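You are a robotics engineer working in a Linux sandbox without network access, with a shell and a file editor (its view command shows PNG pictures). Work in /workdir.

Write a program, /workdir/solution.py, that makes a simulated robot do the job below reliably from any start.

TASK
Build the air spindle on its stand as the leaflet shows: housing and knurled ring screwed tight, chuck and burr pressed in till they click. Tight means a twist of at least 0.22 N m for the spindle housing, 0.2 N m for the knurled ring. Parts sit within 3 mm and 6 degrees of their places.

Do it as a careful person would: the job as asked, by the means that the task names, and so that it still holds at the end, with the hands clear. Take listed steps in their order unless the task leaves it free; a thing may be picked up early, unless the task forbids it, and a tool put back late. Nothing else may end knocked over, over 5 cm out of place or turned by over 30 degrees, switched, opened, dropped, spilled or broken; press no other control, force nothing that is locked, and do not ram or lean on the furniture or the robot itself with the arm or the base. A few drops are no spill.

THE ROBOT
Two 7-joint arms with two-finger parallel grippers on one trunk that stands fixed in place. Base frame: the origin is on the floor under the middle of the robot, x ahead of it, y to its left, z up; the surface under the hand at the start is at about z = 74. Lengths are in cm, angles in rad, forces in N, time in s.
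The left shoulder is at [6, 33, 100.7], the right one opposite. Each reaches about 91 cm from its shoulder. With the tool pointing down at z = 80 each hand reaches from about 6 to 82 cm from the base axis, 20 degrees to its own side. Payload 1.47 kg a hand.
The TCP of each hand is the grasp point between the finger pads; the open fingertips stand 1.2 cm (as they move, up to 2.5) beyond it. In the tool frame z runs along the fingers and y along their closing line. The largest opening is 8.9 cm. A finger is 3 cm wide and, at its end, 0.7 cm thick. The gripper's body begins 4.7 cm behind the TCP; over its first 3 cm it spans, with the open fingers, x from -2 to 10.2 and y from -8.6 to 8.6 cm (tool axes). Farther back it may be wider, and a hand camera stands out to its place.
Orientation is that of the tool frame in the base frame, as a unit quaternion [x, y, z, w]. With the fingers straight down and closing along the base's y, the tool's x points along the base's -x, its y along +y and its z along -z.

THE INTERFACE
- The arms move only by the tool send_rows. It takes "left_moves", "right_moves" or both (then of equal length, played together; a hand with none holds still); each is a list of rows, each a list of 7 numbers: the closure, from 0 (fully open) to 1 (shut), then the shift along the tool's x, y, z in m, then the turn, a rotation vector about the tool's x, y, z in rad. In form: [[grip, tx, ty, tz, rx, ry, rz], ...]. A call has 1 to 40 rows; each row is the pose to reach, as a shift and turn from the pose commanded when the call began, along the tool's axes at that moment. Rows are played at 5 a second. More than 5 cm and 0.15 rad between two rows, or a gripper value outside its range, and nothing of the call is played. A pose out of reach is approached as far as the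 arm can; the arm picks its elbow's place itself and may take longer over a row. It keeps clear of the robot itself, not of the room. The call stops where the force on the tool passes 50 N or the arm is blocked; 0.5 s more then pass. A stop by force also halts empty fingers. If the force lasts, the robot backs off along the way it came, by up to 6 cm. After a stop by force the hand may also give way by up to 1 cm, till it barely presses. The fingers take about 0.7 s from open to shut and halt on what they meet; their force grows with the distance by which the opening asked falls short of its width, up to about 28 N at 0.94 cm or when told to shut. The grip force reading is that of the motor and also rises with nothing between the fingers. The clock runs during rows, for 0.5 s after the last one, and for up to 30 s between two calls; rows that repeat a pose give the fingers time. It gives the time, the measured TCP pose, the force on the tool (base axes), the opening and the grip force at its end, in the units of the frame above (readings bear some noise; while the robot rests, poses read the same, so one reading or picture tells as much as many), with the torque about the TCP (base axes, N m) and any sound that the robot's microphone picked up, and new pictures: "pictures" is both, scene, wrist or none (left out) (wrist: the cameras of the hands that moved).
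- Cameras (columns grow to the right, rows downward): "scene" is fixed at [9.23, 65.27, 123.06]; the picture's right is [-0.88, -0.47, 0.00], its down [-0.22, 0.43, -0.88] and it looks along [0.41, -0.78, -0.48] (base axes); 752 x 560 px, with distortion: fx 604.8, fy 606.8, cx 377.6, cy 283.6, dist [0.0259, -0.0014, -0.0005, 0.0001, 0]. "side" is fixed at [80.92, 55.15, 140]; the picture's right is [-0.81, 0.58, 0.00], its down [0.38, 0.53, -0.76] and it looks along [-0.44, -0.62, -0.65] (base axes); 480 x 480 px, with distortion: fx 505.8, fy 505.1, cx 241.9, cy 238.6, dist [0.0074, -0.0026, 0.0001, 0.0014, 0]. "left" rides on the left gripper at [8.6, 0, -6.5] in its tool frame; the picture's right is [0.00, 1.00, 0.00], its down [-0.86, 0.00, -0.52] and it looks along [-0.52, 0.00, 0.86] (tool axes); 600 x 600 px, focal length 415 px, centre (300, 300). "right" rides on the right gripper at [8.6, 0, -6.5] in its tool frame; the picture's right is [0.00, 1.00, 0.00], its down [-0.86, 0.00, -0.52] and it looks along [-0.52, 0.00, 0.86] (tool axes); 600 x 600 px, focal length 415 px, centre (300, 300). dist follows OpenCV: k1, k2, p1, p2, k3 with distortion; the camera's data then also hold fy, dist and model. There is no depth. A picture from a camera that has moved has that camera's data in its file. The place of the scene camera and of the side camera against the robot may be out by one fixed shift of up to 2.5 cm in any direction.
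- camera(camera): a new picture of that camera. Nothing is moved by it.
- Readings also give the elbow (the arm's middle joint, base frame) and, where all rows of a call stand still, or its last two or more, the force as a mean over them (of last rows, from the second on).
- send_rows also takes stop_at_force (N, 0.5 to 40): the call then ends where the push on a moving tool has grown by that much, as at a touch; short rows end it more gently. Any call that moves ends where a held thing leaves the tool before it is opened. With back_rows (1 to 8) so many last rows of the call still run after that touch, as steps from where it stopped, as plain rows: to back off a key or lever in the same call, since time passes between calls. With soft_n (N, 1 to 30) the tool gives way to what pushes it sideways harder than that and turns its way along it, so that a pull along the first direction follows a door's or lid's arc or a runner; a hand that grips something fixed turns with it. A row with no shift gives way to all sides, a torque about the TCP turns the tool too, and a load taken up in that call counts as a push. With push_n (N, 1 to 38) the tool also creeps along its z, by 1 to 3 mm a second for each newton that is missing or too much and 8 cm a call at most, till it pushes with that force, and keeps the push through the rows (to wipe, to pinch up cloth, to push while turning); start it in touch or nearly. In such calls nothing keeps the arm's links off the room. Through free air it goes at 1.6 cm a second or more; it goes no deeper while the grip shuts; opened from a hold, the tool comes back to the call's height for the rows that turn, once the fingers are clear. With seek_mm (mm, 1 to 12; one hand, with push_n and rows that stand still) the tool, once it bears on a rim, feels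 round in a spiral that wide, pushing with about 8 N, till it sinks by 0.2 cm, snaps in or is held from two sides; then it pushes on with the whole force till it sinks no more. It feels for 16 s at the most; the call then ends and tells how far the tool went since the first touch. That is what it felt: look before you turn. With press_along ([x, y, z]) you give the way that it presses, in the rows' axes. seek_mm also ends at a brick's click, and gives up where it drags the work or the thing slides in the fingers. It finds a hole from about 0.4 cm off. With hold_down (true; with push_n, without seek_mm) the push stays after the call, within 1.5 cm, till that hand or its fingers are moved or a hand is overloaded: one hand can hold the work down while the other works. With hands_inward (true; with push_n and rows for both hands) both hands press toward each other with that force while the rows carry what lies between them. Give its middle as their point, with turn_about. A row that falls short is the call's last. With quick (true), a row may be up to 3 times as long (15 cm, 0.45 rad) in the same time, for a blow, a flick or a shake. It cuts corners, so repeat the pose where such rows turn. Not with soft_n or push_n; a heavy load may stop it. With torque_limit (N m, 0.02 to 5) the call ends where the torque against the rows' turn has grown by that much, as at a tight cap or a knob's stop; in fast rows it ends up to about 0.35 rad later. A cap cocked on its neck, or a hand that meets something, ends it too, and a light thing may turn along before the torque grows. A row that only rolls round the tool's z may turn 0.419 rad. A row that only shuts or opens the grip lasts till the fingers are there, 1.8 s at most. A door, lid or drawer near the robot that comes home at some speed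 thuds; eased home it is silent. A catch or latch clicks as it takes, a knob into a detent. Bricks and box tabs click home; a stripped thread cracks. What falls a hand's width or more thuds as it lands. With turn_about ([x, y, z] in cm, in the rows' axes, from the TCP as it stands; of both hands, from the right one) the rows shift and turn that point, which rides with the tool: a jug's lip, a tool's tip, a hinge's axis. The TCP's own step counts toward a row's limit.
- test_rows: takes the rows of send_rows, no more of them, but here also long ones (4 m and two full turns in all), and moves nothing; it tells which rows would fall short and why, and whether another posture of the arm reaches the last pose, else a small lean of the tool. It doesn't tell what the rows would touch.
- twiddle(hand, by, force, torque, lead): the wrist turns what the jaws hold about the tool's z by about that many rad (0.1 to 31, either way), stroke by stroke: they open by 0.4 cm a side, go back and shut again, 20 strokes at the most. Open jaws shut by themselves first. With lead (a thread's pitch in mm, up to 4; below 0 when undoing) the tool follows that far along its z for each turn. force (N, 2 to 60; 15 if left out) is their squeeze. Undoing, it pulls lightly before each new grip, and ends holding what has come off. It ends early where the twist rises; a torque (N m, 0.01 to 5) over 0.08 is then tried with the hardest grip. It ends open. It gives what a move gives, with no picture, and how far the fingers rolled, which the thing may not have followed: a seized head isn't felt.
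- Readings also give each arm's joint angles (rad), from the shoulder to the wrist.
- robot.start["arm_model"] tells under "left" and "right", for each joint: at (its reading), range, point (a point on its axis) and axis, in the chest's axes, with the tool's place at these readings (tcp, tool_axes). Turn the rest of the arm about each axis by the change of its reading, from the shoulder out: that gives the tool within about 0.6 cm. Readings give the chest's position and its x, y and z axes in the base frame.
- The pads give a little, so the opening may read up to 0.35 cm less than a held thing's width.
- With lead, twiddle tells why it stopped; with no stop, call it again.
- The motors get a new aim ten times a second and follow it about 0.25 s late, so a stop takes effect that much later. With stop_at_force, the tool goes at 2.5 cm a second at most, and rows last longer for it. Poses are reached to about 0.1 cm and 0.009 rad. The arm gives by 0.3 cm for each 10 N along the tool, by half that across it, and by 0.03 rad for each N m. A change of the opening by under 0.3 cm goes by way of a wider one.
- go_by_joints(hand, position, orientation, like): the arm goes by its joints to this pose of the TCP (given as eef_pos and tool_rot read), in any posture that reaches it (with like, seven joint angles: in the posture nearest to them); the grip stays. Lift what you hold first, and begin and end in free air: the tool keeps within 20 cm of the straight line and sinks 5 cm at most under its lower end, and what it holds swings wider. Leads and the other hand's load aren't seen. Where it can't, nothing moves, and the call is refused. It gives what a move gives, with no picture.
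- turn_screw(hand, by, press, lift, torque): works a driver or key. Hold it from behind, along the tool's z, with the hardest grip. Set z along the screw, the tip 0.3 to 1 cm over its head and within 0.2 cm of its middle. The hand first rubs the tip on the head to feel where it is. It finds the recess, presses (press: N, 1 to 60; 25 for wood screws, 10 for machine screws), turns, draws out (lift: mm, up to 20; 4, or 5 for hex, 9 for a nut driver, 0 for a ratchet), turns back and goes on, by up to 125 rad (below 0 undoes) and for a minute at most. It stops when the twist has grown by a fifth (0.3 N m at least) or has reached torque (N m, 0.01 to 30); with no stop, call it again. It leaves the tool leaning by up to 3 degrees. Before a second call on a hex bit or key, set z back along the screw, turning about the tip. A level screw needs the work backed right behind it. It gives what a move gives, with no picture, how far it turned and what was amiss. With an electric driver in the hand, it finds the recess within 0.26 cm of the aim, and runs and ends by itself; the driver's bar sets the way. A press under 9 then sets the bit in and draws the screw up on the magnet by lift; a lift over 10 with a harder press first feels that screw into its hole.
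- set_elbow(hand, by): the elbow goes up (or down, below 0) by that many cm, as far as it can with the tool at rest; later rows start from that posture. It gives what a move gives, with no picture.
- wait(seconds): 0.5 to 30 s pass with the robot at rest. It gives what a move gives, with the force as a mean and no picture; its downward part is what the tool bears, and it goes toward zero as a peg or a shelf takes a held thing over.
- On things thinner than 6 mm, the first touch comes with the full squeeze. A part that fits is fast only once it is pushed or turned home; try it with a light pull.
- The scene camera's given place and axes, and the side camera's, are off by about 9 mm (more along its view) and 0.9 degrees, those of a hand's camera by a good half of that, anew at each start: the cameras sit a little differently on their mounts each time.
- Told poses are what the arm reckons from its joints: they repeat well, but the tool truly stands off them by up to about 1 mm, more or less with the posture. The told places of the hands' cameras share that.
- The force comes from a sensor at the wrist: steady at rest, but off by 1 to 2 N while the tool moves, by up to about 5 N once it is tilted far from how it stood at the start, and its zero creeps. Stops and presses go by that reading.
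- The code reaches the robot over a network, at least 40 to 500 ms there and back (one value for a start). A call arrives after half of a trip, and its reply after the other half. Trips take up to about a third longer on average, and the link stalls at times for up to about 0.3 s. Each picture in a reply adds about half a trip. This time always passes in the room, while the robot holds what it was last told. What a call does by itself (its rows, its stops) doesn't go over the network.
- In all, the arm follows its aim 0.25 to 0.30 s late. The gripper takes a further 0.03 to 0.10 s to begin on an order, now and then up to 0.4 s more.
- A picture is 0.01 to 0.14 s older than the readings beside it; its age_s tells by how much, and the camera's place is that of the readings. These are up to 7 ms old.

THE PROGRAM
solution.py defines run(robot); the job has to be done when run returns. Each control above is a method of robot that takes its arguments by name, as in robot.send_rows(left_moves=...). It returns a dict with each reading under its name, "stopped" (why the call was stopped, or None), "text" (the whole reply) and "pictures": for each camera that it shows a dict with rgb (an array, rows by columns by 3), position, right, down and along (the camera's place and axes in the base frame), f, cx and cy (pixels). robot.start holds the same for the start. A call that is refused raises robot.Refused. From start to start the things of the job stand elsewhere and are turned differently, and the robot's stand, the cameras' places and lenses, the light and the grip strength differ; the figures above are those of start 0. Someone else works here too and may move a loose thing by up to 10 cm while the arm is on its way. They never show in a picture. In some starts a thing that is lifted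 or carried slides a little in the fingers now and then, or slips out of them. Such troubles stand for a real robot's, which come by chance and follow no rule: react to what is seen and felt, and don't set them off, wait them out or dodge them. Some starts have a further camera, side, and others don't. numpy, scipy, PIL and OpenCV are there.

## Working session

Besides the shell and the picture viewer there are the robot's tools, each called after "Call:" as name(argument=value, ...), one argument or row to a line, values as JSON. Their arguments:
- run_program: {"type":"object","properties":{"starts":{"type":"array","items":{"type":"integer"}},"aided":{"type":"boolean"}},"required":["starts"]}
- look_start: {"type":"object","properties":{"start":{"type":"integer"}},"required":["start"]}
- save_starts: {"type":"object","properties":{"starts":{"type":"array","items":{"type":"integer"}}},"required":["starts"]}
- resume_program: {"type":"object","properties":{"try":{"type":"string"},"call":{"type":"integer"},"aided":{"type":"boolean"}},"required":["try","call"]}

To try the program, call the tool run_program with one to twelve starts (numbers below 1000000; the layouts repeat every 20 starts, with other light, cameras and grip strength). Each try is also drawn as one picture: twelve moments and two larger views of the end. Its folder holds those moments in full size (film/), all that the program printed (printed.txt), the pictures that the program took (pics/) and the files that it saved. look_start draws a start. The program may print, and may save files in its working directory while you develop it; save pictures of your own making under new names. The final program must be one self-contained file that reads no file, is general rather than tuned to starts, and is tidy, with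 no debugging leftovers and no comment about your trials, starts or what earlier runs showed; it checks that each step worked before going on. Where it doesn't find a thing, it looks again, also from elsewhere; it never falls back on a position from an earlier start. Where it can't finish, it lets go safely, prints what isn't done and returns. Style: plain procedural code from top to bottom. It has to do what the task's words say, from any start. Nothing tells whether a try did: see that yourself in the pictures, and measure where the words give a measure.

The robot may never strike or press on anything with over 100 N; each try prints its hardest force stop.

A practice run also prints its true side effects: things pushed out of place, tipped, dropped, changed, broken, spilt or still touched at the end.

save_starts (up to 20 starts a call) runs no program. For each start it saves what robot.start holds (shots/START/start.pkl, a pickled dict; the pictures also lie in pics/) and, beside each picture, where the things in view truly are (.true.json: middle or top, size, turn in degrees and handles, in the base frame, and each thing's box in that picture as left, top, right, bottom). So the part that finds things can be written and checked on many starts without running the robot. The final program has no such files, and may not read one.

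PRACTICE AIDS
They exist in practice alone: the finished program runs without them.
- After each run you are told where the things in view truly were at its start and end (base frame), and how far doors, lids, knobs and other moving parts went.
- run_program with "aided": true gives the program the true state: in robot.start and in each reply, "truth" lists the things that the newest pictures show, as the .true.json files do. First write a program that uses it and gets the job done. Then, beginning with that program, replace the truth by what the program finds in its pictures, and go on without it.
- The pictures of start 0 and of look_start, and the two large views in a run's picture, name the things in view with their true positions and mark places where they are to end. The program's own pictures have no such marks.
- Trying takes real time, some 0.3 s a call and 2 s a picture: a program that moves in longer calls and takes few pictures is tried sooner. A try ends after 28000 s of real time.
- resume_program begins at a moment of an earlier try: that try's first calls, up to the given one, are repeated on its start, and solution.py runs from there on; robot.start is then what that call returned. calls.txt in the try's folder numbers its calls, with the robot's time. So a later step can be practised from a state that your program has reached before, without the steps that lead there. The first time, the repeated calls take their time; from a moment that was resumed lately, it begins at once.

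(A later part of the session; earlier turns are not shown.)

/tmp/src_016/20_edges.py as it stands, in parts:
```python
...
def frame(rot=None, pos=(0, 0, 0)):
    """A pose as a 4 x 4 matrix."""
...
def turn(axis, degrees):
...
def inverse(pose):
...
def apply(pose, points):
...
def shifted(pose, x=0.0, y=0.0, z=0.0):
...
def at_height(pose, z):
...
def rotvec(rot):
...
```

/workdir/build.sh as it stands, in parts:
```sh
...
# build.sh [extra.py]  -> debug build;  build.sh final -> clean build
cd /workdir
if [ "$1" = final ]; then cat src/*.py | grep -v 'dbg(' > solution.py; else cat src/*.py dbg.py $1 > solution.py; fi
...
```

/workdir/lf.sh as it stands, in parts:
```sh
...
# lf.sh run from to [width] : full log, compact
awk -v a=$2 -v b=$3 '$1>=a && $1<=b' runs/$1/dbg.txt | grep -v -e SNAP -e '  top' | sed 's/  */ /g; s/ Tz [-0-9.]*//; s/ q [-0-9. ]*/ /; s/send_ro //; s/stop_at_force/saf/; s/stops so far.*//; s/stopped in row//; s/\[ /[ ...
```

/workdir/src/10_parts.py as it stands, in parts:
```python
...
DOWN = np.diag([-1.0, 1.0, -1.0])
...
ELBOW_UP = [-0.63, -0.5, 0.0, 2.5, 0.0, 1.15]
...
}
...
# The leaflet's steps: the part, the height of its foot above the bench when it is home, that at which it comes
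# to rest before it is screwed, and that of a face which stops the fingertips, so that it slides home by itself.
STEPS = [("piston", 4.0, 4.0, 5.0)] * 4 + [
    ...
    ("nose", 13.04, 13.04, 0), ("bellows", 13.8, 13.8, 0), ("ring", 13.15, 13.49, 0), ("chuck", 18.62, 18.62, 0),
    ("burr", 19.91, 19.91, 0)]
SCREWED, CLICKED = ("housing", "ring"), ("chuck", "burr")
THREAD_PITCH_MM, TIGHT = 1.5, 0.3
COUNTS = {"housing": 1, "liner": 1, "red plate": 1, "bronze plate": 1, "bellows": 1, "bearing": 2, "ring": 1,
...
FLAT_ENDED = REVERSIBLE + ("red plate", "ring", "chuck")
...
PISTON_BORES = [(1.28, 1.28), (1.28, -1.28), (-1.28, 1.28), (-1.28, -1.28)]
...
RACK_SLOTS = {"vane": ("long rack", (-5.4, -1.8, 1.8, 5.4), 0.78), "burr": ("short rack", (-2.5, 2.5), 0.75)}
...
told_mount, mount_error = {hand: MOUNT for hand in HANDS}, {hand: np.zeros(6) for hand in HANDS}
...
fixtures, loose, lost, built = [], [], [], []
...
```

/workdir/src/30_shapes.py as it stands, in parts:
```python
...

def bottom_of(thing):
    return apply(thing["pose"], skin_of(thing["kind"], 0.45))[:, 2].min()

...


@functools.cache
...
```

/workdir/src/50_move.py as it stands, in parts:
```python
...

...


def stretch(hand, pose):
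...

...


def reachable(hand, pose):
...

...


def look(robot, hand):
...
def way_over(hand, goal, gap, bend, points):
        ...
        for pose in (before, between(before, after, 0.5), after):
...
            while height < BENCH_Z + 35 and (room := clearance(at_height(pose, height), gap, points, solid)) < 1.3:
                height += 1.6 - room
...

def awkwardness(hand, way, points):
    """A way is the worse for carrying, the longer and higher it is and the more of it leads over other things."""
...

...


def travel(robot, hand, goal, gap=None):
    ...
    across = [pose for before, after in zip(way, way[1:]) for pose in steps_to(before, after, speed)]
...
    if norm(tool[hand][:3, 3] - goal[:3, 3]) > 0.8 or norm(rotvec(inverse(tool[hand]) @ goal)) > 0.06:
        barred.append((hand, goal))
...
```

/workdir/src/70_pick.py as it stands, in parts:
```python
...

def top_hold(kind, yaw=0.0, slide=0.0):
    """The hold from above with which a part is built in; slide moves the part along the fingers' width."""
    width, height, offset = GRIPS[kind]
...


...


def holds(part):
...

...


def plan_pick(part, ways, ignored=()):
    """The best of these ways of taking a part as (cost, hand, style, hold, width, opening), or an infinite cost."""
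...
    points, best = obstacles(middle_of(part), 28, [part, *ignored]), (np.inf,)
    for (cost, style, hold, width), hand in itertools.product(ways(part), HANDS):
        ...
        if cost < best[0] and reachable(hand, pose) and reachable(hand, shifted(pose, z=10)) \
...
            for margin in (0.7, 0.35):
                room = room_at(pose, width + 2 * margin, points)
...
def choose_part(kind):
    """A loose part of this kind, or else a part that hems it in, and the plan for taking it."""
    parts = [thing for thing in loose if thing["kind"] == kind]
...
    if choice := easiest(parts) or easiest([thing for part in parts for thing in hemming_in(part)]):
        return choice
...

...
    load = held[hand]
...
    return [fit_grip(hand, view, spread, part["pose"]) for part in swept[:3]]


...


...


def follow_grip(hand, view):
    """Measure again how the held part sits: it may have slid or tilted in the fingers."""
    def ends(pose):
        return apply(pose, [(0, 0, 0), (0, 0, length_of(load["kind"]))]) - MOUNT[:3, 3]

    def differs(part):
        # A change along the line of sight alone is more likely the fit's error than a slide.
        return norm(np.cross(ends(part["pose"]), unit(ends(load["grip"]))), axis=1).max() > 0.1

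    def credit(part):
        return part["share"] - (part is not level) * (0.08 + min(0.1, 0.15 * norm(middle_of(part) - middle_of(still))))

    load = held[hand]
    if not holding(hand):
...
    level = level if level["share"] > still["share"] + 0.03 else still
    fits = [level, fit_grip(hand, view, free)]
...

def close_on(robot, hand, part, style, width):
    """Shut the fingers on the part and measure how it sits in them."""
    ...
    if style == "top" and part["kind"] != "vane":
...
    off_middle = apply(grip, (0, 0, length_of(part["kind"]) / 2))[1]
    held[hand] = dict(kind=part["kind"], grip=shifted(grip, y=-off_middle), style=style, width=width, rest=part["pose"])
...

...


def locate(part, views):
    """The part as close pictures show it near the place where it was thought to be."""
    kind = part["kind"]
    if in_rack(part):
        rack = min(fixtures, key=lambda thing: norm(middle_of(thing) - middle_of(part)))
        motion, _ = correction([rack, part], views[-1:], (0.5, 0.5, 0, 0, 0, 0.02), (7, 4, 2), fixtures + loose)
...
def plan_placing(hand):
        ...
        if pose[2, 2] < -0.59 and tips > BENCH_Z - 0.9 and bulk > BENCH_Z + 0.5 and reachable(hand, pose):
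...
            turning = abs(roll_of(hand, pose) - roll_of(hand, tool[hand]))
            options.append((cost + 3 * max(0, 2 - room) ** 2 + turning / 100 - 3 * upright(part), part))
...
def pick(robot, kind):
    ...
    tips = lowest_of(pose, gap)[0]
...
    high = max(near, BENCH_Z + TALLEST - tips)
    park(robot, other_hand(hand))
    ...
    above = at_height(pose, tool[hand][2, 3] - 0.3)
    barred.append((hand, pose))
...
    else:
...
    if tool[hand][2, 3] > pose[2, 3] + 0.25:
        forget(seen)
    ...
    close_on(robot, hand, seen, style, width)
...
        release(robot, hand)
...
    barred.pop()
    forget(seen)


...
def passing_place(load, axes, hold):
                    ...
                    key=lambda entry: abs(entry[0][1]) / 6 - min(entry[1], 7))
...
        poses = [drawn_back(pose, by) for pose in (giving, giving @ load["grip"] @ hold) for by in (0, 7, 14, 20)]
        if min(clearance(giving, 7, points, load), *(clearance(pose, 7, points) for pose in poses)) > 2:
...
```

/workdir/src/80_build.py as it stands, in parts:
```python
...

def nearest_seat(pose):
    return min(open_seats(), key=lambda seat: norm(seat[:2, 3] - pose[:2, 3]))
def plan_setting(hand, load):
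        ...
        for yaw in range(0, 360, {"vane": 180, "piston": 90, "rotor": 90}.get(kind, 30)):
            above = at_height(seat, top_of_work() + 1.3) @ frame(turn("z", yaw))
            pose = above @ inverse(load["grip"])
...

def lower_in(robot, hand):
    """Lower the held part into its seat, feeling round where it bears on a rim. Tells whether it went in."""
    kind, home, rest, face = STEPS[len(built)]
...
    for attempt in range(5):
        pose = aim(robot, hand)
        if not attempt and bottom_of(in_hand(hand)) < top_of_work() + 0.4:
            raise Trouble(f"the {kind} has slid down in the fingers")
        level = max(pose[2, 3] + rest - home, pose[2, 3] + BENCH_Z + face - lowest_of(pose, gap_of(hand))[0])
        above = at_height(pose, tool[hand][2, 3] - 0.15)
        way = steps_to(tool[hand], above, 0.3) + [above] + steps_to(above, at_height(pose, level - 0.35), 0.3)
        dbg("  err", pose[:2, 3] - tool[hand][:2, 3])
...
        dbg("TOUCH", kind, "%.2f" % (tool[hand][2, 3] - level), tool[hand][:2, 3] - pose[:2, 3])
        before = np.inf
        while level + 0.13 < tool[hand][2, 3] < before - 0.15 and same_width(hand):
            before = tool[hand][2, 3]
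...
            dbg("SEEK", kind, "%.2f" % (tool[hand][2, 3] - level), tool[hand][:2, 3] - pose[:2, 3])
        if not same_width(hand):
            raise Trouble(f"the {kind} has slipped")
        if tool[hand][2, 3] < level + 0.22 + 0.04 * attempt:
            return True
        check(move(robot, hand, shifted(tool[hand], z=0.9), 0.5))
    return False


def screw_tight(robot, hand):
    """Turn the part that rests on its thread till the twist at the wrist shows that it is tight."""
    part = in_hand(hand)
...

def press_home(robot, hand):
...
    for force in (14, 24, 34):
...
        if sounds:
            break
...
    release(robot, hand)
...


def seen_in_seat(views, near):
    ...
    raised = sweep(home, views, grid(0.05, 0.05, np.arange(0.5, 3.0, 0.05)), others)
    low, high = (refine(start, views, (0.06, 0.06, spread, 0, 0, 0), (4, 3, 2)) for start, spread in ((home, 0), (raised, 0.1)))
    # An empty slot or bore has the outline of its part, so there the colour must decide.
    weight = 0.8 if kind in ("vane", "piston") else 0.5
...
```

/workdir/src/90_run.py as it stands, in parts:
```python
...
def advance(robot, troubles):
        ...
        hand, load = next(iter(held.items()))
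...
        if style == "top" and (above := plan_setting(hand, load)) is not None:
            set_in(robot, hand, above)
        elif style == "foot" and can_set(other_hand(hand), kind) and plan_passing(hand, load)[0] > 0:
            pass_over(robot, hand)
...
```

```bash
cd /workdir
cat > /tmp/e2.py <<'E'
import sys; sys.path.insert(0,'/workdir')
from ed import *
# ---- wrist and elbow
fn('50','''
def wrist_of(hand, pose):
    """Where the wrist's middle joint is: behind the tool, and off its axis toward the shoulder."""
    outward = unit(to_wrist(hand, pose) @ pose[:3, :3] * (1, 1, 0))
    return apply(pose, -WRIST_OFFSET * outward - (0, 0, WRIST_LENGTH))
''',after='roll_of')
fn('50','''
def wrist_clear_at(pose):
    """The height of the tool from which on the wrist passes over all parts, however the arm is bent."""
    bulge = WRIST_RADIUS + WRIST_OFFSET * norm(pose[:2, 2])
    return max([BENCH_Z + TALLEST] + [top_of(thing) for thing in built[-4:]]) + bulge + WRIST_LENGTH * pose[2, 2]
''',after='stretch')
sub('00','WRIST_LENGTH, WRIST_OFFSET, ARM_REACH = 24.7, 7.6, 63.2','WRIST_LENGTH, WRIST_OFFSET, WRIST_RADIUS, ARM_REACH = 24.7, 7.6, 6.0, 63.7') if 'WRIST_LENGTH' in open(F('00')).read() else sub('10','WRIST_LENGTH, WRIST_OFFSET, ARM_REACH = 24.7, 7.6, 63.2','WRIST_LENGTH, WRIST_OFFSET, WRIST_RADIUS, ARM_REACH = 24.7, 7.6, 6.0, 63.7')
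fn('30','''
def top_of(thing):
    return apply(thing["pose"], skin_of(thing["kind"], 0.45))[:, 2].max()
''',after='bottom_of')
sub('50','''            height = max(height, BENCH_Z + (2.5 if load else TALLEST) + pose[2, 3] - min(lowest_of(pose, gap, load)))
''','''            hanging = pose[2, 3] - min(lowest_of(pose, gap, load))
            height = max(height, BENCH_Z + (2.5 if load else TALLEST) + hanging, wrist_clear_at(pose))
''')
sub('50','''    check(play(robot, hand, rise + across + way[-1:] + steps_to(way[-1], goal, min(speed, 3.0))))
''','''    glide(robot, hand, rise + across + way[-1:] + steps_to(way[-1], goal, min(speed, 3.0)))
''')
fn('50','''
def glide(robot, hand, poses):
    """Lead the tool through free air. While it leans, go a few rows at a time and keep the elbow from sinking."""
    leaning = max(pose[2, 2] for pose in poses) > -0.8
    count = 10 if leaning else len(poses)
    for first in range(0, len(poses), count):
        check(play(robot, hand, poses[first:first + count]))
        if leaning and readings[hand + "_elbow"][2] < 112 and stretch(hand, tool[hand]) < 58:
            note(robot.set_elbow(hand=hand, by=10))
''',after='awkwardness')
sub('70','''    for height, (place, _) in itertools.product(range(20 if axes[2, 2] > -0.3 else 8, 45, 3), places[:10]):
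        giving = frame(axes, place + (0, 0, height))
''','''    lowest = max(BENCH_Z + 8, wrist_clear_at(frame(axes)), wrist_clear_at(frame(axes) @ load["grip"] @ hold))
    for height, (place, _) in itertools.product(np.arange(lowest, lowest + 30, 3), places[:10]):
        giving = frame(axes, (*place[:2], height))
''')
sub('70','''                and lowest_of(pose, width)[1] > BENCH_Z + 0.8:
''','''                and lowest_of(pose, width)[1] > BENCH_Z + 0.8 and wrist_free(hand, pose, points):
''')
sub('70','''            room = room_at(pose, load["width"] + 1, points, load)
''','''            room = room_at(pose, load["width"] + 1, points, load) if wrist_free(hand, pose, points) else -1
''')
fn('70','''
def wrist_free(hand, pose, points):
    wrist = wrist_of(hand, pose)
    return not (norm(points[points[:, 2] > wrist[2] - WRIST_RADIUS] - wrist, axis=1) < WRIST_RADIUS).any()
''',after='room_at')
# ---- leaning top holds
sub('10','bench_tint, sounds = {}, set()','bench_tint, hand_lean, sounds = {}, {}, set()')
fn('70','''
def top_hold(kind, yaw=0.0, slide=0.0):
    """The hold from above with which a part is built in; slide moves the part along the fingers' width."""
    width, height, offset = GRIPS[kind]
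    axes = pointing(yaw, hand_lean.get(kind, 0))
    return frame(axes, (0, 0, height + 0.5) - axes @ (offset + slide, 0, tip_reach(width) - 0.5))


def can_set(hand, kind):
    return plan_setting(hand, dict(kind=kind, grip=inverse(top_hold(kind)))) is not None
''')
sub('70','''    kind = part["kind"]
    able = {hand: plan_setting(hand, dict(kind=kind, grip=inverse(top_hold(kind)))) is not None for hand in HANDS}
''','''    able = {hand: can_set(hand, part["kind"]) for hand in HANDS}
''')
sub('70','''    parts = [thing for thing in loose if thing["kind"] == kind]
    if choice''','''    parts = [thing for thing in loose if thing["kind"] == kind]
    if kind in SLENDER and not any(can_set(hand, kind) for hand in HANDS):
        # A leaning hand reaches farther.
        hand_lean[kind] = -20
    if choice''')
sub('10','''WOBBLY = ("rotor", "vane", "nose", "burr")
''','''WOBBLY, SLENDER = ("rotor", "vane", "nose", "burr"), ("nose", "chuck", "burr")
''')
sub('70','''        grip = frame(DOWN, grip[:3, 3])
''','''        grip = frame(top_hold(part["kind"])[:3, :3].T, grip[:3, 3])
''')
# ---- picking
sub('70','''    near = max(3.0, apply(part["pose"], skin_of(part["kind"], 0.45))[:, 2].max() + 0.8 - tips)
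''','''    near = max(3.0, top_of(part) + 0.8 - tips)
''')
sub('70','''    flat = tips < floor_under(part) + 0.12
    barred.append((hand, pose))
    feel(robot, hand, [above] + steps_to(above, shifted(pose, z=-0.3 * flat), 0.3 if flat else 1.0), 3.5 if flat else 5)
''','''    barred.append((hand, pose))
    if tips < floor_under(part) + 0.12 or top_of(part) < floor_under(part) + 0.5:
        feel(robot, hand, [above] + steps_to(above, shifted(pose, z=floor_under(part) - tips - 0.3), 0.3), 3.5)
    else:
        feel(robot, hand, [above] + steps_to(above, pose, 1.0), 5)
''')
sub('70','''    barred.pop()
    forget(seen)
''','''    if not upright(seen) and not lift_off(robot, hand):
        release(robot, hand)
        raise Trouble(f"the {part['kind']} is caught")
    barred.pop()
    forget(seen)
''')
fn('70','''
def lift_off(robot, hand):
    """Ease a fallen part off what it lies on: upward or, if it catches, along its axis. Tells whether it came free."""
    axis = in_hand(hand)["pose"][:3, 2]
    ways = (np.array([0, 0, 1]), axis * np.sign(axis[2]))
    return any(not feel(robot, hand, steps_to(tool[hand], shifted(tool[hand], *1.6 * way), 0.5), 12) for way in ways)
''',after='close_on')
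# ---- in the hand
fn('70','''
def slid_grips(hand, view, turns, shifts, spread):
    """The likeliest ways in which the held part sits, of those with these turns and shifts between the fingers."""
    load = held[hand]
    pivot = frame(pos=apply(load["grip"], (0, 0, BURR_RIM if swivels(load) else length_of(load["kind"]) / 2)))
    turned = [dict(kind=load["kind"], pose=pivot @ frame(turn("xy", angles)) @ inverse(pivot) @ load["grip"])
              for angles in turns]
    swept = sorted((sweep(part, [dict(view, tool=np.eye(4))], shifts) for part in turned), key=lambda part: -part["score"])
    return [fit_grip(hand, view, spread, part["pose"]) for part in swept[:3]]


def swivels(load):
    """Whether the part can swing to all sides in the fingers, as the burr does that is held by the rim of its head."""
    return load["kind"] == "burr" and load["width"] > 0.8


def between_pads(part, gap):
    x, y, z = apply(part["pose"], skin_of(part["kind"], 0.3)).T
    return ((np.abs(x) < 1.5) & (np.abs(y) > gap / 2 - 0.2) & (np.abs(z - tip_reach(gap) + 1.9) < 2)).any()


def follow_grip(hand, view):
    """Measure again how the held part sits: it may have slid or tilted in the fingers."""
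    def ends(pose):
        return apply(pose, [(0, 0, 0), (0, 0, length_of(load["kind"]))]) - MOUNT[:3, 3]

    def differs(part):
        # A change along the line of sight alone is more likely the fit's error than a slide.
        return norm(np.cross(ends(part["pose"]), unit(ends(load["grip"]))), axis=1).max() > 0.1

    def credit(part):
        return part["share"] - (part is not level) * (0.08 + min(0.1, 0.15 * norm(middle_of(part) - middle_of(still))))

    load = held[hand]
    if not holding(hand):
        raise Trouble(f"the {load['kind']} has left the fingers")
    swivel = swivels(load) * np.array([0, 0.03, 0, 0.05, 0, 0])
    steady, free = swivel + (0.2, 0.02, 0, 0, 0, 0), swivel + (0.15, 0.02, 0.15, 0, 0.05, 0)
    still = fit_grip(hand, view, steady)
    level, = slid_grips(hand, view, [(0, 0)], np.outer(np.arange(-0.5, 0.51, 0.03), (1, 0, 0)), steady)
    level = level if level["share"] > still["share"] + 0.03 else still
    fits = [level, fit_grip(hand, view, free)]
    for tilts, reach in (([0], 0.9), (range(-24, 25, 4), 0.3), (range(-24, 25, 4), 0.9), (range(-45, 46, 5), 3.6)):
        rolls = range(-15, 16, 3) if swivels(load) and reach < 0.5 else [0]
        if reach < 1 or max(part["share"] for part in fits) < 0.7 * load["share"]:
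            shifts = grid(reach, max(0.06, reach / 24))[:, [0, 2, 1]]
            fits += [part for part in slid_grips(hand, view, itertools.product(rolls, tilts), shifts, free)
                     if between_pads(part, load["width"])]
    best = max(fits, key=credit)
    dbg("  inhand", level["pose"][:3, 3] - load["grip"][:3, 3], "%.2f, moved %.2f" % (level["share"], best["share"]))
    if differs(best): dbg("  SLID?", load["kind"], middle_of(best) - middle_of(still), np.degrees(rotvec(best["pose"] @ inverse(load["grip"])))[:2].round(1), "%.2f>%.2f" % (level["share"], best["share"]))
    load["grip"] = (best if differs(best) else level)["pose"]
''')
sub('10','VANE_CIRCLE, ROUNDING = 1.28, np.array([0.05, 0, 0.05])','VANE_CIRCLE, ROUNDING, BURR_RIM = 1.28, np.array([0.05, 0, 0.05]), 3.39')
# ---- building
rm('50','stay')
fn('50','''
def press_down(robot, hand, force, rows, **options):
    """Press straight down with this force for so many rows' time."""
    moves = {hand + "_moves": [[float(closure[hand])] + [0.0] * 6] * rows}
    note(robot.send_rows(**moves, push_n=force, press_along=(-tool[hand][2, :3]).round(3).tolist(), **options))
''',after='set_gap')
sub('80','''stay(robot, hand, 2, push_n=6 if kind == "vane" else 10, seek_mm=2 + min(attempt, 2))''','''press_down(robot, hand, seeking, 2, seek_mm=2 + min(attempt, 2))''')
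sub('80','''    kind, home, rest, face = STEPS[len(built)]
    for attempt''','''    kind, home, rest, face = STEPS[len(built)]
    touching, seeking = {"vane": (4, 6), "burr": (3, 3)}.get(kind, (6, 10))
    for attempt''')
sub('80','''        feel(robot, hand, way, 4 if kind == "vane" else 6)
''','''        feel(robot, hand, way, touching)
''')
fn('80','''
def press_home(robot, hand):
    """Push on the part till it clicks. If it had clicked before, it shows that by withstanding a light pull."""
    for force in (14, 24, 34):
        press_down(robot, hand, force, 6)
        if sounds:
            break
    press_down(robot, hand, 1, 5)
    fast = bool(sounds)
    if not fast:
        fast = feel(robot, hand, steps_to(tool[hand], shifted(tool[hand], z=0.5), 0.1), 4)
        press_down(robot, hand, 14, 8)
        press_down(robot, hand, 1, 5)
    release(robot, hand)
    return fast or bool(sounds)
''')
sub('90','''        style, passed = load["style"] if load["kind"] == kind else None, dict(load, grip=inverse(top_hold(kind)))
''','''        style = load["style"] if load["kind"] == kind else None
''')
sub('90','''plan_setting(other_hand(hand), passed) is not None and''','''can_set(other_hand(hand), kind) and''')
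E
python3 /tmp/e2.py && ./build.sh && cat > t36.py <<'E'
from ov import *
import re
ims=[]
for d in sorted(glob.glob('runs/01[2-6]*')):
    if not os.path.exists(d+'/dbg.txt'): continue
    L=open(d+'/dbg.txt').read().split('\n'); k=[i for i,l in enumerate(L) if 'PLAN burr' in l]
    if not k: continue
    c=0
    for i in range(k[0],len(L)-3):
        if 'pic' in L[i] and 'inhand' in L[i+1] and ('work' in L[i+2] or 'work' in L[i+3]) and c<2:
            n=int(re.search(r'#(\d+)',L[i]).group(1)); v=load(d[5:],n); h=v['hand']; c+=1
            held[h]['grip']=held[h]['grip']@frame(pos=(0,0,-.35)); held[h].setdefault('share',.5); print(d[5:],n,end=''); follow_grip(h,v)
            ims.append(overlay(v,[in_hand(h)],crop=14,size=260))
mont(ims,7,'v/a.png')
E
rm -f v/a.png; python3 t36.py | sed 's/  */ /g'
```

```text
012_start4 405 inhand [-0.02 0.04 -0. ] 0.71, moved 0.71
013_start13 475 inhand [-0.03 0.01 -0. ] 0.82, moved 0.82
016_start20 474 inhand [ 0.03 0. -0. ] 0.77, moved 0.77
016_start22 349 inhand [-0. 0.1 -0. ] 0.86, moved 0.86
016_start22 354 inhand [ 0.04 0.05 -0. ] 0.24, moved 0.83
 SLID? burr [-0.21 0.18 -0.33] [-12. -6.4] 0.24>0.83
016_start24 379 inhand [-0.04 0.02 -0. ] 0.70, moved 0.70
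016_start24 384 inhand [ 0. 0.07 -0. ] 0.31, moved 0.80
 SLID? burr [ 0.31 0.17 -0.39] [-12.4 10.2] 0.31>0.80
016_start26 419 inhand [-0.03 -0.04 -0. ] 0.75, moved 0.88
016_start26 424 inhand [-0.09 0.03 -0. ] 0.12, moved 0.84
 SLID? burr [-0.02 -0.15 -0.33] [ 12.3 -10.9] 0.12>0.84
016_start27 443 inhand [-0.03 -0.01 -0. ] 0.21, moved 0.92
 SLID? burr [-0.19 -0.18 0.16] [13.8 -0.3] 0.21>0.92
016_start27 478 inhand [-0.02 0.06 -0. ] 0.58, moved 0.79
 SLID? burr [ 0.32 -0.01 -0.23] [-0.1 3.5] 0.58>0.79
016_start28 470 inhand [ 0.02 0.02 -0. ] 0.87, moved 0.87
016_start36 548 inhand [-0.01 -0.05 -0. ] 0.75, moved 0.75
016_start36 554 inhand [-0.02 -0.01 -0. ] 0.23, moved 0.69
 SLID? burr [-0.26 -0.12 -0.41] [7.6 5.5] 0.23>0.69
016_start37 558 inhand [ 0.01 0.01 -0. ] 0.79, moved 0.79
016_start39 628 inhand [-0.02 0.04 -0. ] 0.85, moved 0.85
```

View /workdir/v/a.png

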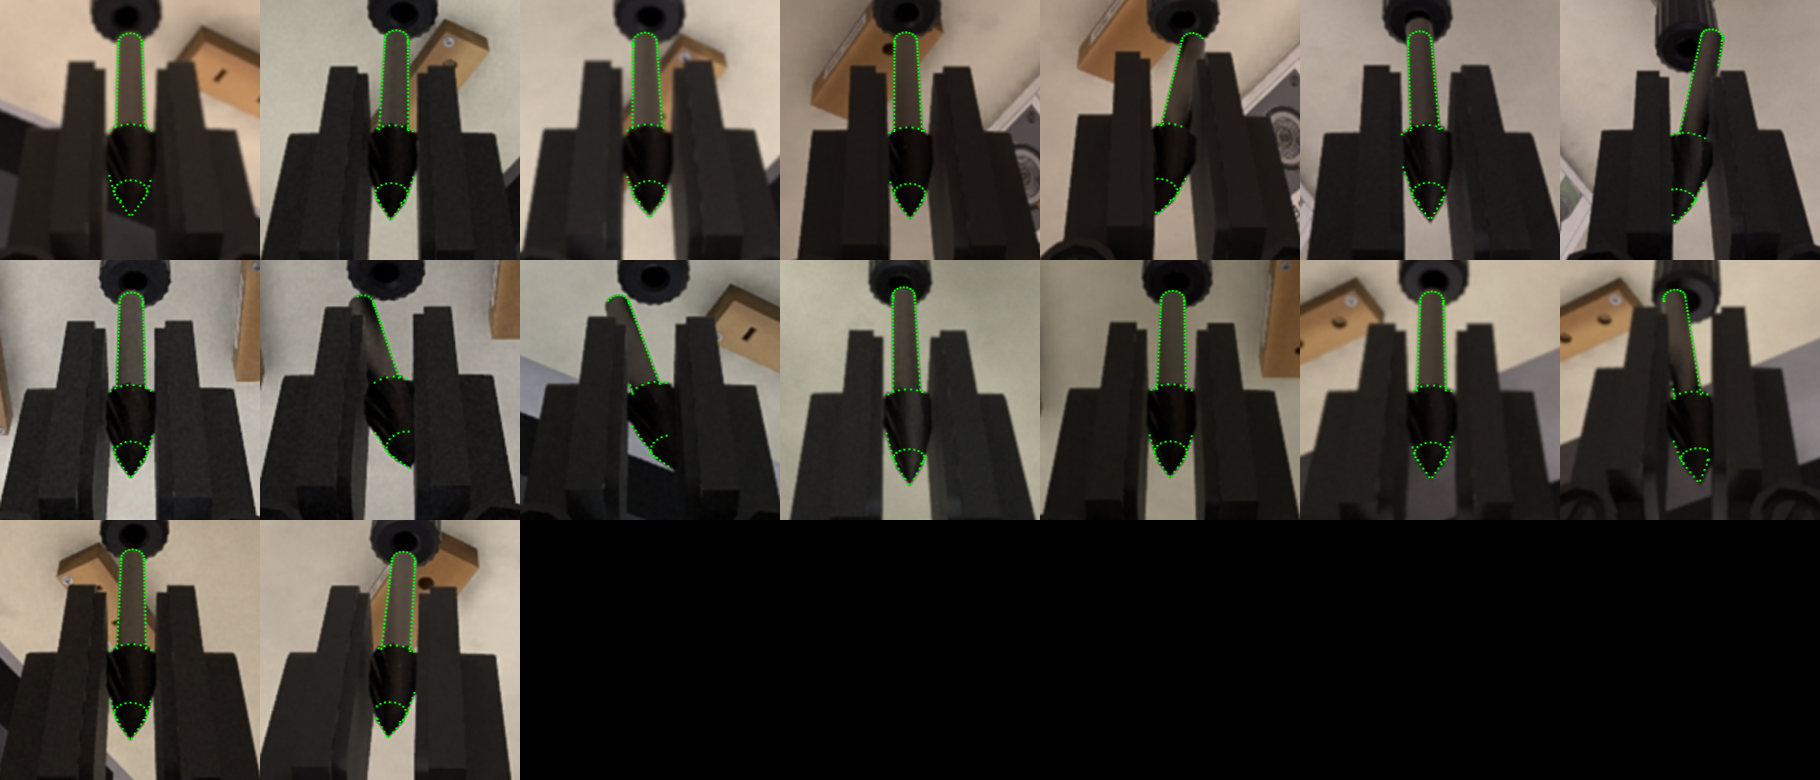

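```bash
cd /workdir; cat > /tmp/e2.py <<'E'
import sys; sys.path.insert(0,'/workdir')
from ed import *
sub('70','''    swivel = swivels(load) * np.array([0, 0.03, 0, 0.05, 0, 0])
''','''    swivel = swivels(load) * np.array([0, 0.03, 0, 0.05, 0.05, 0])
''')
sub('70','''    level, = slid_grips(hand, view, [(0, 0)], np.outer(np.arange(-0.5, 0.51, 0.03), (1, 0, 0)), steady)
''','''    turns = itertools.product((-3, 0, 3), range(-10, 11, 2)) if swivels(load) else [(0, 0)]
    level = max(slid_grips(hand, view, turns, np.outer(np.arange(-0.5, 0.51, 0.03), (1, 0, 0)), steady),
                key=lambda part: part["share"])
''')
sub('80','''            above = at_height(seat, top_of_work() + 1.3) @''','''            above = at_height(seat, top_of_work() + hover_of(kind)) @''')
sub('80','''        check(move(robot, hand, shifted(tool[hand], z=0.9), 0.5))''','''        check(move(robot, hand, shifted(tool[hand], z=hover_of(kind) - 0.4), 0.5))''')
fn('80','''
def hover_of(kind):
    """How high over the work a part is measured. The burr's dark foot must not stand against the black chuck."""
    return 2.6 if kind == "burr" else 1.3
''',after='nearest_seat')
sub('80','''    low, high = (refine(start, views, (0.06, 0.06, spread, 0, 0, 0), (4, 3, 2)) for start, spread in ((home, 0), (raised, 0.1)))
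''','''    low = max((refine(start, views, (0.06, 0.06, 0, 0, 0, 0), (4, 3, 2))
               for start in (home, sweep(home, views, grid(0.15, 0.03), others))), key=lambda thing: thing["share"])
    high = refine(raised, views, (0.06, 0.06, 0.1, 0, 0, 0), (4, 3, 2))
''')
E
python3 /tmp/e2.py; python3 t36.py | sed 's/  */ /g' | grep -e 'start24 379' -e 'start27 478' -A1; cat > t37.py <<'E'
# seat checks on all saved inspect pictures (and on the aim picture before the part was in: empty seat)
from ov import *
import re,off
off.dbg=lambda *a:out.append(a)
R={}
for d in sorted(glob.glob('runs/016*')):
    L=open(d+'/dbg.txt').read().split('\n')
    for i,l in enumerate(L):
        m=re.search(r'SEEN (%s) '%sys.argv[1],l)
        if m and any('TOUCH '+m.group(1) in x or 'SEEK' in x for x in L[i-7:i]):
            n=[int(re.search(r'#(\d+) pic',x).group(1)) for x in L[i-4:i] if ' pic' in x][-1]; v=load(d[5:],n); out=[]
            near=tool[v['hand']]
            if m.group(1)=='vane': near=near@frame(pos=(5,-4,0))
            s=seen_in_seat([v],near); e=[seen_in_seat([v],x)['score'] for x in open_seats() if norm(x[:2,3]-s['pose'][:2,3])>.8]
            R.setdefault(m.group(1),[]).append((round(s['score'],2),s['home'],round(max(e,default=0),2),d[-2:],n,[o for o in out if o[0]=='SEEN'][0][2]))
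for k,r in R.items():
    print(k,len(r),'not home',sum(not x[1] for x in r)); print(*sorted(r)[:5],sep='\n'); print('empty',sorted(float(x[2]) for x in r)[-8:])
E
python3 t37.py 'vane|piston' | sed 's/np.float64//g'
```

```text
016_start24 379 inhand [ 0.4 -0. -0.02] 0.79, moved 0.79
 SLID? burr [ 0.13 -0.01 -0. ] [0. 6.4] 0.79>0.79
--
016_start27 478 inhand [ 0.29 0.01 -0.02] 0.75, moved 0.75
 SLID? burr [ 0.01 0.01 -0. ] [0. 6.3] 0.75>0.75
piston 48 not home 0
((0.72), True, (0.08), '22', 59, ['0.00/0.72', '0.50/0.36'])
((0.72), True, (0.09), '37', 58, ['0.00/0.72', '2.76/0.06'])
((0.75), True, (0.09), '30', 30, ['-0.00/0.75', '0.94/0.48'])
((0.77), True, 0, '30', 103, ['-0.00/0.77', '0.50/0.34'])
((0.77), True, (0.09), '22', 44, ['-0.00/0.77', '0.93/0.46'])
empty [0.1, 0.1, 0.1, 0.1, 0.12, 0.12, 0.12, 0.14]
vane 47 not home 0
((0.35), True, (0.16), '32', 296, ['-0.00/0.35', '0.49/0.33'])
((0.48), True, (0.14), '20', 165, ['0.00/0.48', '0.52/0.14'])
((0.52), True, (0.14), '26', 226, ['0.00/0.52', '0.46/0.34'])
((0.55), True, (0.15), '32', 234, ['-0.00/0.55', '0.50/0.27'])
((0.56), True, (0.13), '75', 260, ['-0.00/0.56', '0.49/0.32'])
empty [0.13, 0.13, 0.13, 0.14, 0.14, 0.14, 0.15, 0.16]
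```

```bash
cd /workdir; grep -B2 -m1 'PLAN burr' runs/016_start26/dbg.txt | cut -c1-80; cat > x_burr.py <<'E'
RESUME='/workdir/runs/016_start26/st/state_410.pkl'
def run(robot):
    robot = Spy(robot); note(robot.start); resume(robot)
    for t in loose:
        if t['kind']=='burr': t['pose']=shifted(t['pose'],z=-.35)
    while not held: pick(robot,'burr')
    hand=next(iter(held)); above=plan_setting(hand,held[hand]); travel(robot,hand,above@inverse(held[hand]['grip']))
    for off,f,mm in [((0,0),3,2),((.1,0),3,2),((-.1,0),3,2),((0,.1),3,2),((0,-.1),3,2),((.2,0),3,2),((-.2,0),3,2),((0,.2),3,2),((0,-.2),3,2),((.2,0),1.5,3),((-.2,0),1.5,3),((0,.2),1.5,3),((0,-.2),1.5,3),((.3,0),3,4),((0,.3),3,4)]:
        pose=aim(robot,hand)@frame(pos=(*off,0)); level=pose[2,3]
        top=at_height(pose,tool[hand][2,3]-.15)
        hit=feel(robot,hand,steps_to(tool[hand],top,.3)+[top]+steps_to(top,at_height(pose,level+.9),.3),3)
        dbg('TEST',off,f,mm,'touch',hit,'%.2f'%(tool[hand][2,3]-level),(inverse(pose)@tool[hand])[:2,3])
        if hit:
            press_down(robot,hand,f,2,seek_mm=mm); dbg('TEST   seek %.2f'%(tool[hand][2,3]-level),(inverse(pose)@tool[hand])[:2,3],sounds)
        stuck=feel(robot,hand,steps_to(tool[hand],at_height(tool[hand],level+4.2),.4),20)
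        if stuck: dbg('TEST stuck'); break
E
./build.sh x_burr.py
```

```text
1010.5 SEEN chuck ['0.00/0.56', '0.51/0.39']
1010.5    # SNAP 410 cpu 60
1010.5 PLAN burr right top cost 0.8 [ 59.56 -20.53  77.44] roll 227 stretch 47.6
```

Call:
resume_program(
  try="016_start26",
  call=410,
  aided=true,
)

```text
start 26: the program ran to its end; ended at 1311 s after 68 calls; force stops 0; side effects: sp burr is still touched; picture: runs/017_start26/film.png
truly, at the start (base frame, cm): float piston middle [38.2, 1.8, 75.0], turned -162.0 degrees; fibre vane middle [38.5, -15.6, 76.7], turned 0.0 degrees; float piston middle [54.2, 17.1, 75.0], turned 164.0 degrees; fibre vane middle [38.5, -19.2, 76.7], turned 0.0 degrees; float piston middle [58.2, -7.4, 75.0], turned 142.0 degrees; fibre vane middle [38.5, -22.8, 76.7], turned 0.0 degrees; float piston middle [43.8, 6.5, 75.0], turned -161.0 degrees; fibre vane middle [38.5, -26.4, 76.7], turned 0.0 degrees; bronze end plate middle [61.2, 8.4, 75.4], turned -141.0 degrees; red end plate middle [36.5, -4.5, 74.5], turned -67.0 degrees; ball bearing middle [41.9, 33.7, 74.4], turned 49.0 degrees; ball bearing middle [28.4, 11.1, 74.4], turned -48.0 degrees; slotted rotor middle [32.9, -21.5, 77.7], turned -64.0 degrees; motor liner middle [61.9, 27.0, 76.3], turned 16.0 degrees; spindle nose middle [54.3, -30.0, 77.3], turned 152.0 degrees; rubber bellows middle [46.4, -10.6, 75.2], turned -65.0 degrees
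truly, at the end (base frame, cm): float piston middle [51.8, 0.3, 79.0], turned -130.0 degrees; fibre vane middle [50.3, -2.2, 83.1], turned -95.0 degrees; float piston middle [49.2, 0.3, 79.0], turned 148.0 degrees; fibre vane middle [51.9, -1.2, 83.1], turned -10.0 degrees; float piston middle [51.8, -2.2, 79.0], turned 157.0 degrees; fibre vane middle [50.7, 0.2, 83.1], turned -98.0 degrees; float piston middle [49.3, -2.2, 79.0], turned 154.0 degrees; fibre vane middle [49.4, -0.8, 83.1], turned -7.0 degrees; bronze end plate middle [50.5, -1.0, 79.7], turned -146.0 degrees; red end plate middle [50.5, -1.0, 85.6], turned -84.0 degrees; ball bearing middle [50.5, -1.0, 80.7], turned 6.0 degrees; ball bearing middle [50.5, -1.0, 86.1], turned -39.0 degrees; slotted rotor middle [50.5, -1.0, 84.0], turned -8.0 degrees; motor liner middle [50.5, -1.0, 83.1], turned -20.0 degrees; spindle nose middle [50.5, -1.0, 90.4], turned 167.0 degrees; rubber bellows middle [50.5, -1.0, 89.0], turned -54.0 degrees
```

```bash
cd /workdir; grep -e TEST -e SLID -e 'gap.*grip' runs/017_start26/dbg.txt | sed 's/  */ /g' | cut -c1-100; grep seek_mm runs/017_start26/dbg.txt | sed "s/.*} //; s/ q [-0-9. ]*/ /; s/the right tool went since the first//" | head -4; grep heard runs/017_start26/dbg.txt | cut -c1-60
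```

```text
1020.2 gap 1.08 grip [-0. 0.03 5.15] -> [-0.15 -0. 5.15] 0.43
1031.9 TEST (0, 0) 3 2 touch True 1.75 [-0.14 -0.05]
1035.9 TEST seek 0.04 [-0.16 -0.03] {'snap'}
1043.2 TEST (0.1, 0) 3 2 touch True 1.85 [-0.05 -0.08]
1054.1 TEST seek 0.40 [ 0.01 -0.06] {'snap'}
1057.0 SLID? burr [0. 0. 0.] [ 0.1 -2.6] 0.86>0.86
1061.5 TEST (-0.1, 0) 3 2 touch True 1.74 [ 0. -0.01]
1065.8 TEST seek 0.04 [-0.07 -0.06] {'snap'}
1072.9 TEST (0, 0.1) 3 2 touch True 1.81 [-0.05 -0.01]
1090.3 TEST seek 1.80 [-0.1 0.06] {'snap'}
1092.4 SLID? burr [-0.09 -0. -0. ] [-0.2 -3.2] 0.89>0.89
1096.7 TEST (0, -0.1) 3 2 touch True 1.81 [0.06 0.01]
1107.7 TEST seek 0.12 [-0.06 0.06] {'snap'}
1115.0 TEST (0.2, 0) 3 2 touch True 1.79 [ 0.12 -0. ]
1132.4 TEST seek 1.81 [ 0.29 -0.06] {'snap'}
1139.0 TEST (-0.2, 0) 3 2 touch True 1.80 [ 0.1 -0.03]
1151.0 TEST seek 0.04 [-0.11 0.08] {'snap'}
1158.4 TEST (0, 0.2) 3 2 touch True 1.81 [ 0.08 -0.05]
1175.9 TEST seek 1.84 [-0.02 -0.23] {'snap'}
1182.0 TEST (0, -0.2) 3 2 touch True 1.78 [ 0.02 -0.06]
1199.5 TEST seek 1.82 [-0.07 -0.17] {'snap'}
1206.0 TEST (0.2, 0) 1.5 3 touch True 1.81 [ 0.1 -0.05]
1219.3 TEST seek 0.78 [-0.05 -0.41] {'snap'}
1221.9 SLID? burr [0. 0. 0.] [-2.9 -2.6] 0.87>0.87
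1226.6 TEST (-0.2, 0) 1.5 3 touch True 1.80 [ 0.15 -0.13]
1237.0 TEST seek 0.29 [-0.22 -0.21] {'snap'}
1239.8 SLID? burr [0. 0. 0.] [0.8 3.7] 0.85>0.85
1244.5 TEST (0, 0.2) 1.5 3 touch True 1.81 [ 0.05 -0.08]
1253.5 TEST seek 0.12 [-0.07 -0.25] {'snap'}
1260.7 TEST (0, -0.2) 1.5 3 touch True 1.78 [ 0.01 -0.17]
1269.2 TEST seek 0.08 [-0.25 0.03] {'snap'}
1276.5 TEST (0.3, 0) 3 4 touch True 1.79 [ 0.06 -0.16]
1286.2 TEST seek -0.02 [-0.48 -0.02] {'snap'}
1293.6 TEST (0, 0.3) 3 4 touch True 1.80 [-0.01 -0.17]
1307.8 TEST seek -0.75 [0.09 0.62] {'snap'}
[50.51, -0.85, 99.09] F [0.1, -0.3, 1.5] Tz 0.01 gap 1.08  touch: [0.0, -0.02, -0.09] | heard: snap | stopped in row 2 (right hand): it sank and bears again, or is held from two sides; the commanded pose is now the measured one
[50.48, -0.61, 99.45] F [-0.2, -0.3, 1.4] Tz 0.02 gap 1.08  touch: [-0.03, 0.01, -1.43] | stopped in row 2 (right hand): it sank and bears again, or is held from two sides; the commanded pose is now the measured one
[50.49, -0.99, 99.1] F [0.3, 0.4, 1.6] Tz 0.01 gap 1.08  touch: [-0.04, -0.05, -0.08] | heard: snap | stopped in row 2 (right hand): it sank and bears again, or is held from two sides; the commanded pose is now the measured one
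[50.72, -0.91, 100.86] F [-0.9, 0.2, 3.3] Tz 0.01 gap 1.08  touch: [0.06, -0.09, -0.02]
1031.9    #11 send_ro r 2 {'push_n': 3, 'press_along': [0.02
1035.9    #12 send_ro r 11 {'stop_at_force': 20} [50.52, -0.
1061.5    #19 send_ro r 2 {'push_n': 3, 'press_along': [-0.0
1065.8    #20 send_ro r 11 {'stop_at_force': 20} [50.47, -1.
1139.0    #35 send_ro r 2 {'push_n': 3, 'press_along': [-0.0
1151.0    #36 send_ro r 11 {'stop_at_force': 20} [50.68, -1.
1276.5    #63 send_ro r 2 {'push_n': 3, 'press_along': [-0.0
1286.2    #64 send_ro r 11 {'stop_at_force': 20} [50.6, -1.0
```

```bash
cd /workdir; cat > /tmp/e2.py <<'E'
import sys; sys.path.insert(0,'/workdir')
from ed import *
fn('80','''
def lower_in(robot, hand):
    """Lower the held part into its seat, feeling round where it bears on a rim. Tells whether it went in."""
    kind, home, rest, face = STEPS[len(built)]
    touching, seeking, spiral = FEELING.get(kind, (6, 10, 2))
    hover = tool[hand][2, 3]
    for attempt in range(5):
        pose = aim(robot, hand)
        if not attempt and bottom_of(in_hand(hand)) < top_of_work() + 0.4:
            raise Trouble(f"the {kind} has slid down in the fingers")
        level = max(pose[2, 3] + rest - home, pose[2, 3] + BENCH_Z + face - lowest_of(pose, gap_of(hand))[0])
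        above = at_height(pose, tool[hand][2, 3] - 0.15)
        way = steps_to(tool[hand], above, 0.3) + [above] + steps_to(above, at_height(pose, level - 0.35), 0.3)
        dbg("  err", pose[:2, 3] - tool[hand][:2, 3])
        feel(robot, hand, way, touching)
        dbg("TOUCH", kind, "%.2f" % (tool[hand][2, 3] - level), tool[hand][:2, 3] - pose[:2, 3])
        before = np.inf
        while level + 0.13 < tool[hand][2, 3] < before - 0.15 and same_width(hand):
            before = tool[hand][2, 3]
            press_down(robot, hand, seeking, 2, seek_mm=spiral + min(attempt, 2) * (kind != "burr"))
            dbg("SEEK", kind, "%.2f" % (tool[hand][2, 3] - level), tool[hand][:2, 3] - pose[:2, 3])
        if not same_width(hand):
            raise Trouble(f"the {kind} has slipped")
        beside = tool[hand][2, 3] < pose[2, 3] - 0.5
        if tool[hand][2, 3] < level + 0.22 + 0.04 * attempt and not beside:
            return True
        check(move(robot, hand, at_height(tool[hand], hover if beside or kind == "burr" else tool[hand][2, 3] + 0.9), 0.5))
    return False
''')
sub('10','("burr", 19.91, 19.91, 0)','("burr", 19.91, 20.8, 0)')
sub('10','''# to rest before it is screwed, and that of a face which stops the fingertips, so that it slides home by itself.''','''# to rest before it is made fast, and that of a face which stops the fingertips, so that it slides home by itself.''')
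sub('10','''THREAD_PITCH_MM, TIGHT''','''# Parts that shift easily in the fingers are set in gently: forces of the first touch and the search, its width in mm.
FEELING = {"vane": (4, 6, 2), "burr": (4, 1.6, 3)}
THREAD_PITCH_MM, TIGHT''')
sub('80','for force in (14, 24, 34):\n        press_down(robot, hand, force, 6)','for force in (12, 22, 34):\n        press_down(robot, hand, force, 8)')
E
python3 /tmp/e2.py; cat > x_burr.py <<'E'
RESUME='/workdir/runs/016_start26/st/state_410.pkl'
def run(robot):
    global aim
    robot = Spy(robot); note(robot.start); resume(robot)
    for hand in HANDS:
      for x in (64,65,65.5,66,66.5,67):
        g=frame(pointing(180-30*HANDS[hand]),(x,0,97.4)); way=swing(hand,tool[hand],g,6)[::-2][::-1]
        try: r=robot.r.test_rows(**{hand+'_moves':rows_of(hand,way)})['text']
        except Exception as e: r=str(e)
        dbg('TEST reach',hand,x,'%.1f'%stretch(hand,g),r[:150].replace('\n',' '))
    for t in loose:
        if t['kind']=='burr': t['pose']=shifted(t['pose'],z=-.35)
    aim0=aim; rng=np.random.default_rng(1)
    for lean,n in ((0,10),(-20,6)):
        hand_lean['burr']=lean
        for _ in range(4):
            if not held: pick(robot,'burr')
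        hand=next(iter(held)); above=plan_setting(hand,held[hand]); travel(robot,hand,above@inverse(held[hand]['grip'])); z=tool[hand][2,3]
        for i in range(n):
            a=rng.uniform(0,6.3); off=np.array([np.cos(a),np.sin(a),0])*0.15*(i%2)
            aim=lambda r,h: shifted(aim0(r,h),*off)
            t0=readings['time_s']; sounds.clear(); ok=lower_in(robot,hand); dbg('TEST',lean,off,ok,'%.0f s'%(readings['time_s']-t0),sounds)
            if i==0:
                press_down(robot,hand,12,8); press_down(robot,hand,1,5)
                for f in (3,4,6,9): dbg('TEST pull',f,sounds,feel(robot,hand,steps_to(tool[hand],shifted(tool[hand],z=.5),.1),f))
            feel(robot,hand,steps_to(tool[hand],at_height(tool[hand],z),.4),20)
        aim=aim0; set_in(robot,hand,above); dbg('TEST built',len(built)); loose.append(built.pop())
    clear_away(robot)
E
./build.sh x_burr.py
```

```text
(no output)
```

Call:
resume_program(
  try="016_start26",
  call=410,
  aided=true,
)

```text
start 26: the program crashed; ended at 1335 s after 120 calls; force stops 0; side effects: none; picture: runs/018_start26/film.png
truly, at the start (base frame, cm): float piston middle [38.2, 1.8, 75.0], turned -162.0 degrees; fibre vane middle [38.5, -15.6, 76.7], turned 0.0 degrees; float piston middle [54.2, 17.1, 75.0], turned 164.0 degrees; fibre vane middle [38.5, -19.2, 76.7], turned 0.0 degrees; float piston middle [58.2, -7.4, 75.0], turned 142.0 degrees; fibre vane middle [38.5, -22.8, 76.7], turned 0.0 degrees; float piston middle [43.8, 6.5, 75.0], turned -161.0 degrees; fibre vane middle [38.5, -26.4, 76.7], turned 0.0 degrees; bronze end plate middle [61.2, 8.4, 75.4], turned -141.0 degrees; red end plate middle [36.5, -4.5, 74.5], turned -67.0 degrees; ball bearing middle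 [41.9, 33.7, 74.4], turned 49.0 degrees; ball bearing middle [28.4, 11.1, 74.4], turned -48.0 degrees; slotted rotor middle [32.9, -21.5, 77.7], turned -64.0 degrees; motor liner middle [61.9, 27.0, 76.3], turned 16.0 degrees; spindle nose middle [54.3, -30.0, 77.3], turned 152.0 degrees; rubber bellows middle [46.4, -10.6, 75.2], turned -65.0 degrees
truly, at the end (base frame, cm): spindle nose middle [50.5, -1.0, 90.4], turned 176.0 degrees; rubber bellows middle [50.5, -1.0, 89.0], turned -58.0 degrees; spindle housing middle [50.5, -1.0, 82.9], turned -86.0 degrees; knurled ring middle [50.5, -1.0, 87.8], turned -172.0 degrees; burr chuck middle [35.7, 6.7, 74.9], turned -124.0 degrees; tapered burr middle [37.4, 5.2, 74.8], turned -132.0 degrees; leaflet middle [81.0, 10.8, 87.3], turned -78.0 degrees
Traceback (most recent call last):
  File "solution.py", line 2054, in run
    aim=aim0; set_in(robot,hand,above); dbg('TEST built',len(built)); loose.append(built.pop())
              ~~~~~~^^^^^^^^^^^^^^^^^^
  File "solution.py", line 1901, in set_in
    raise Trouble(f"the {kind} is not home")
<run_path>.Trouble: the burr is not home
```

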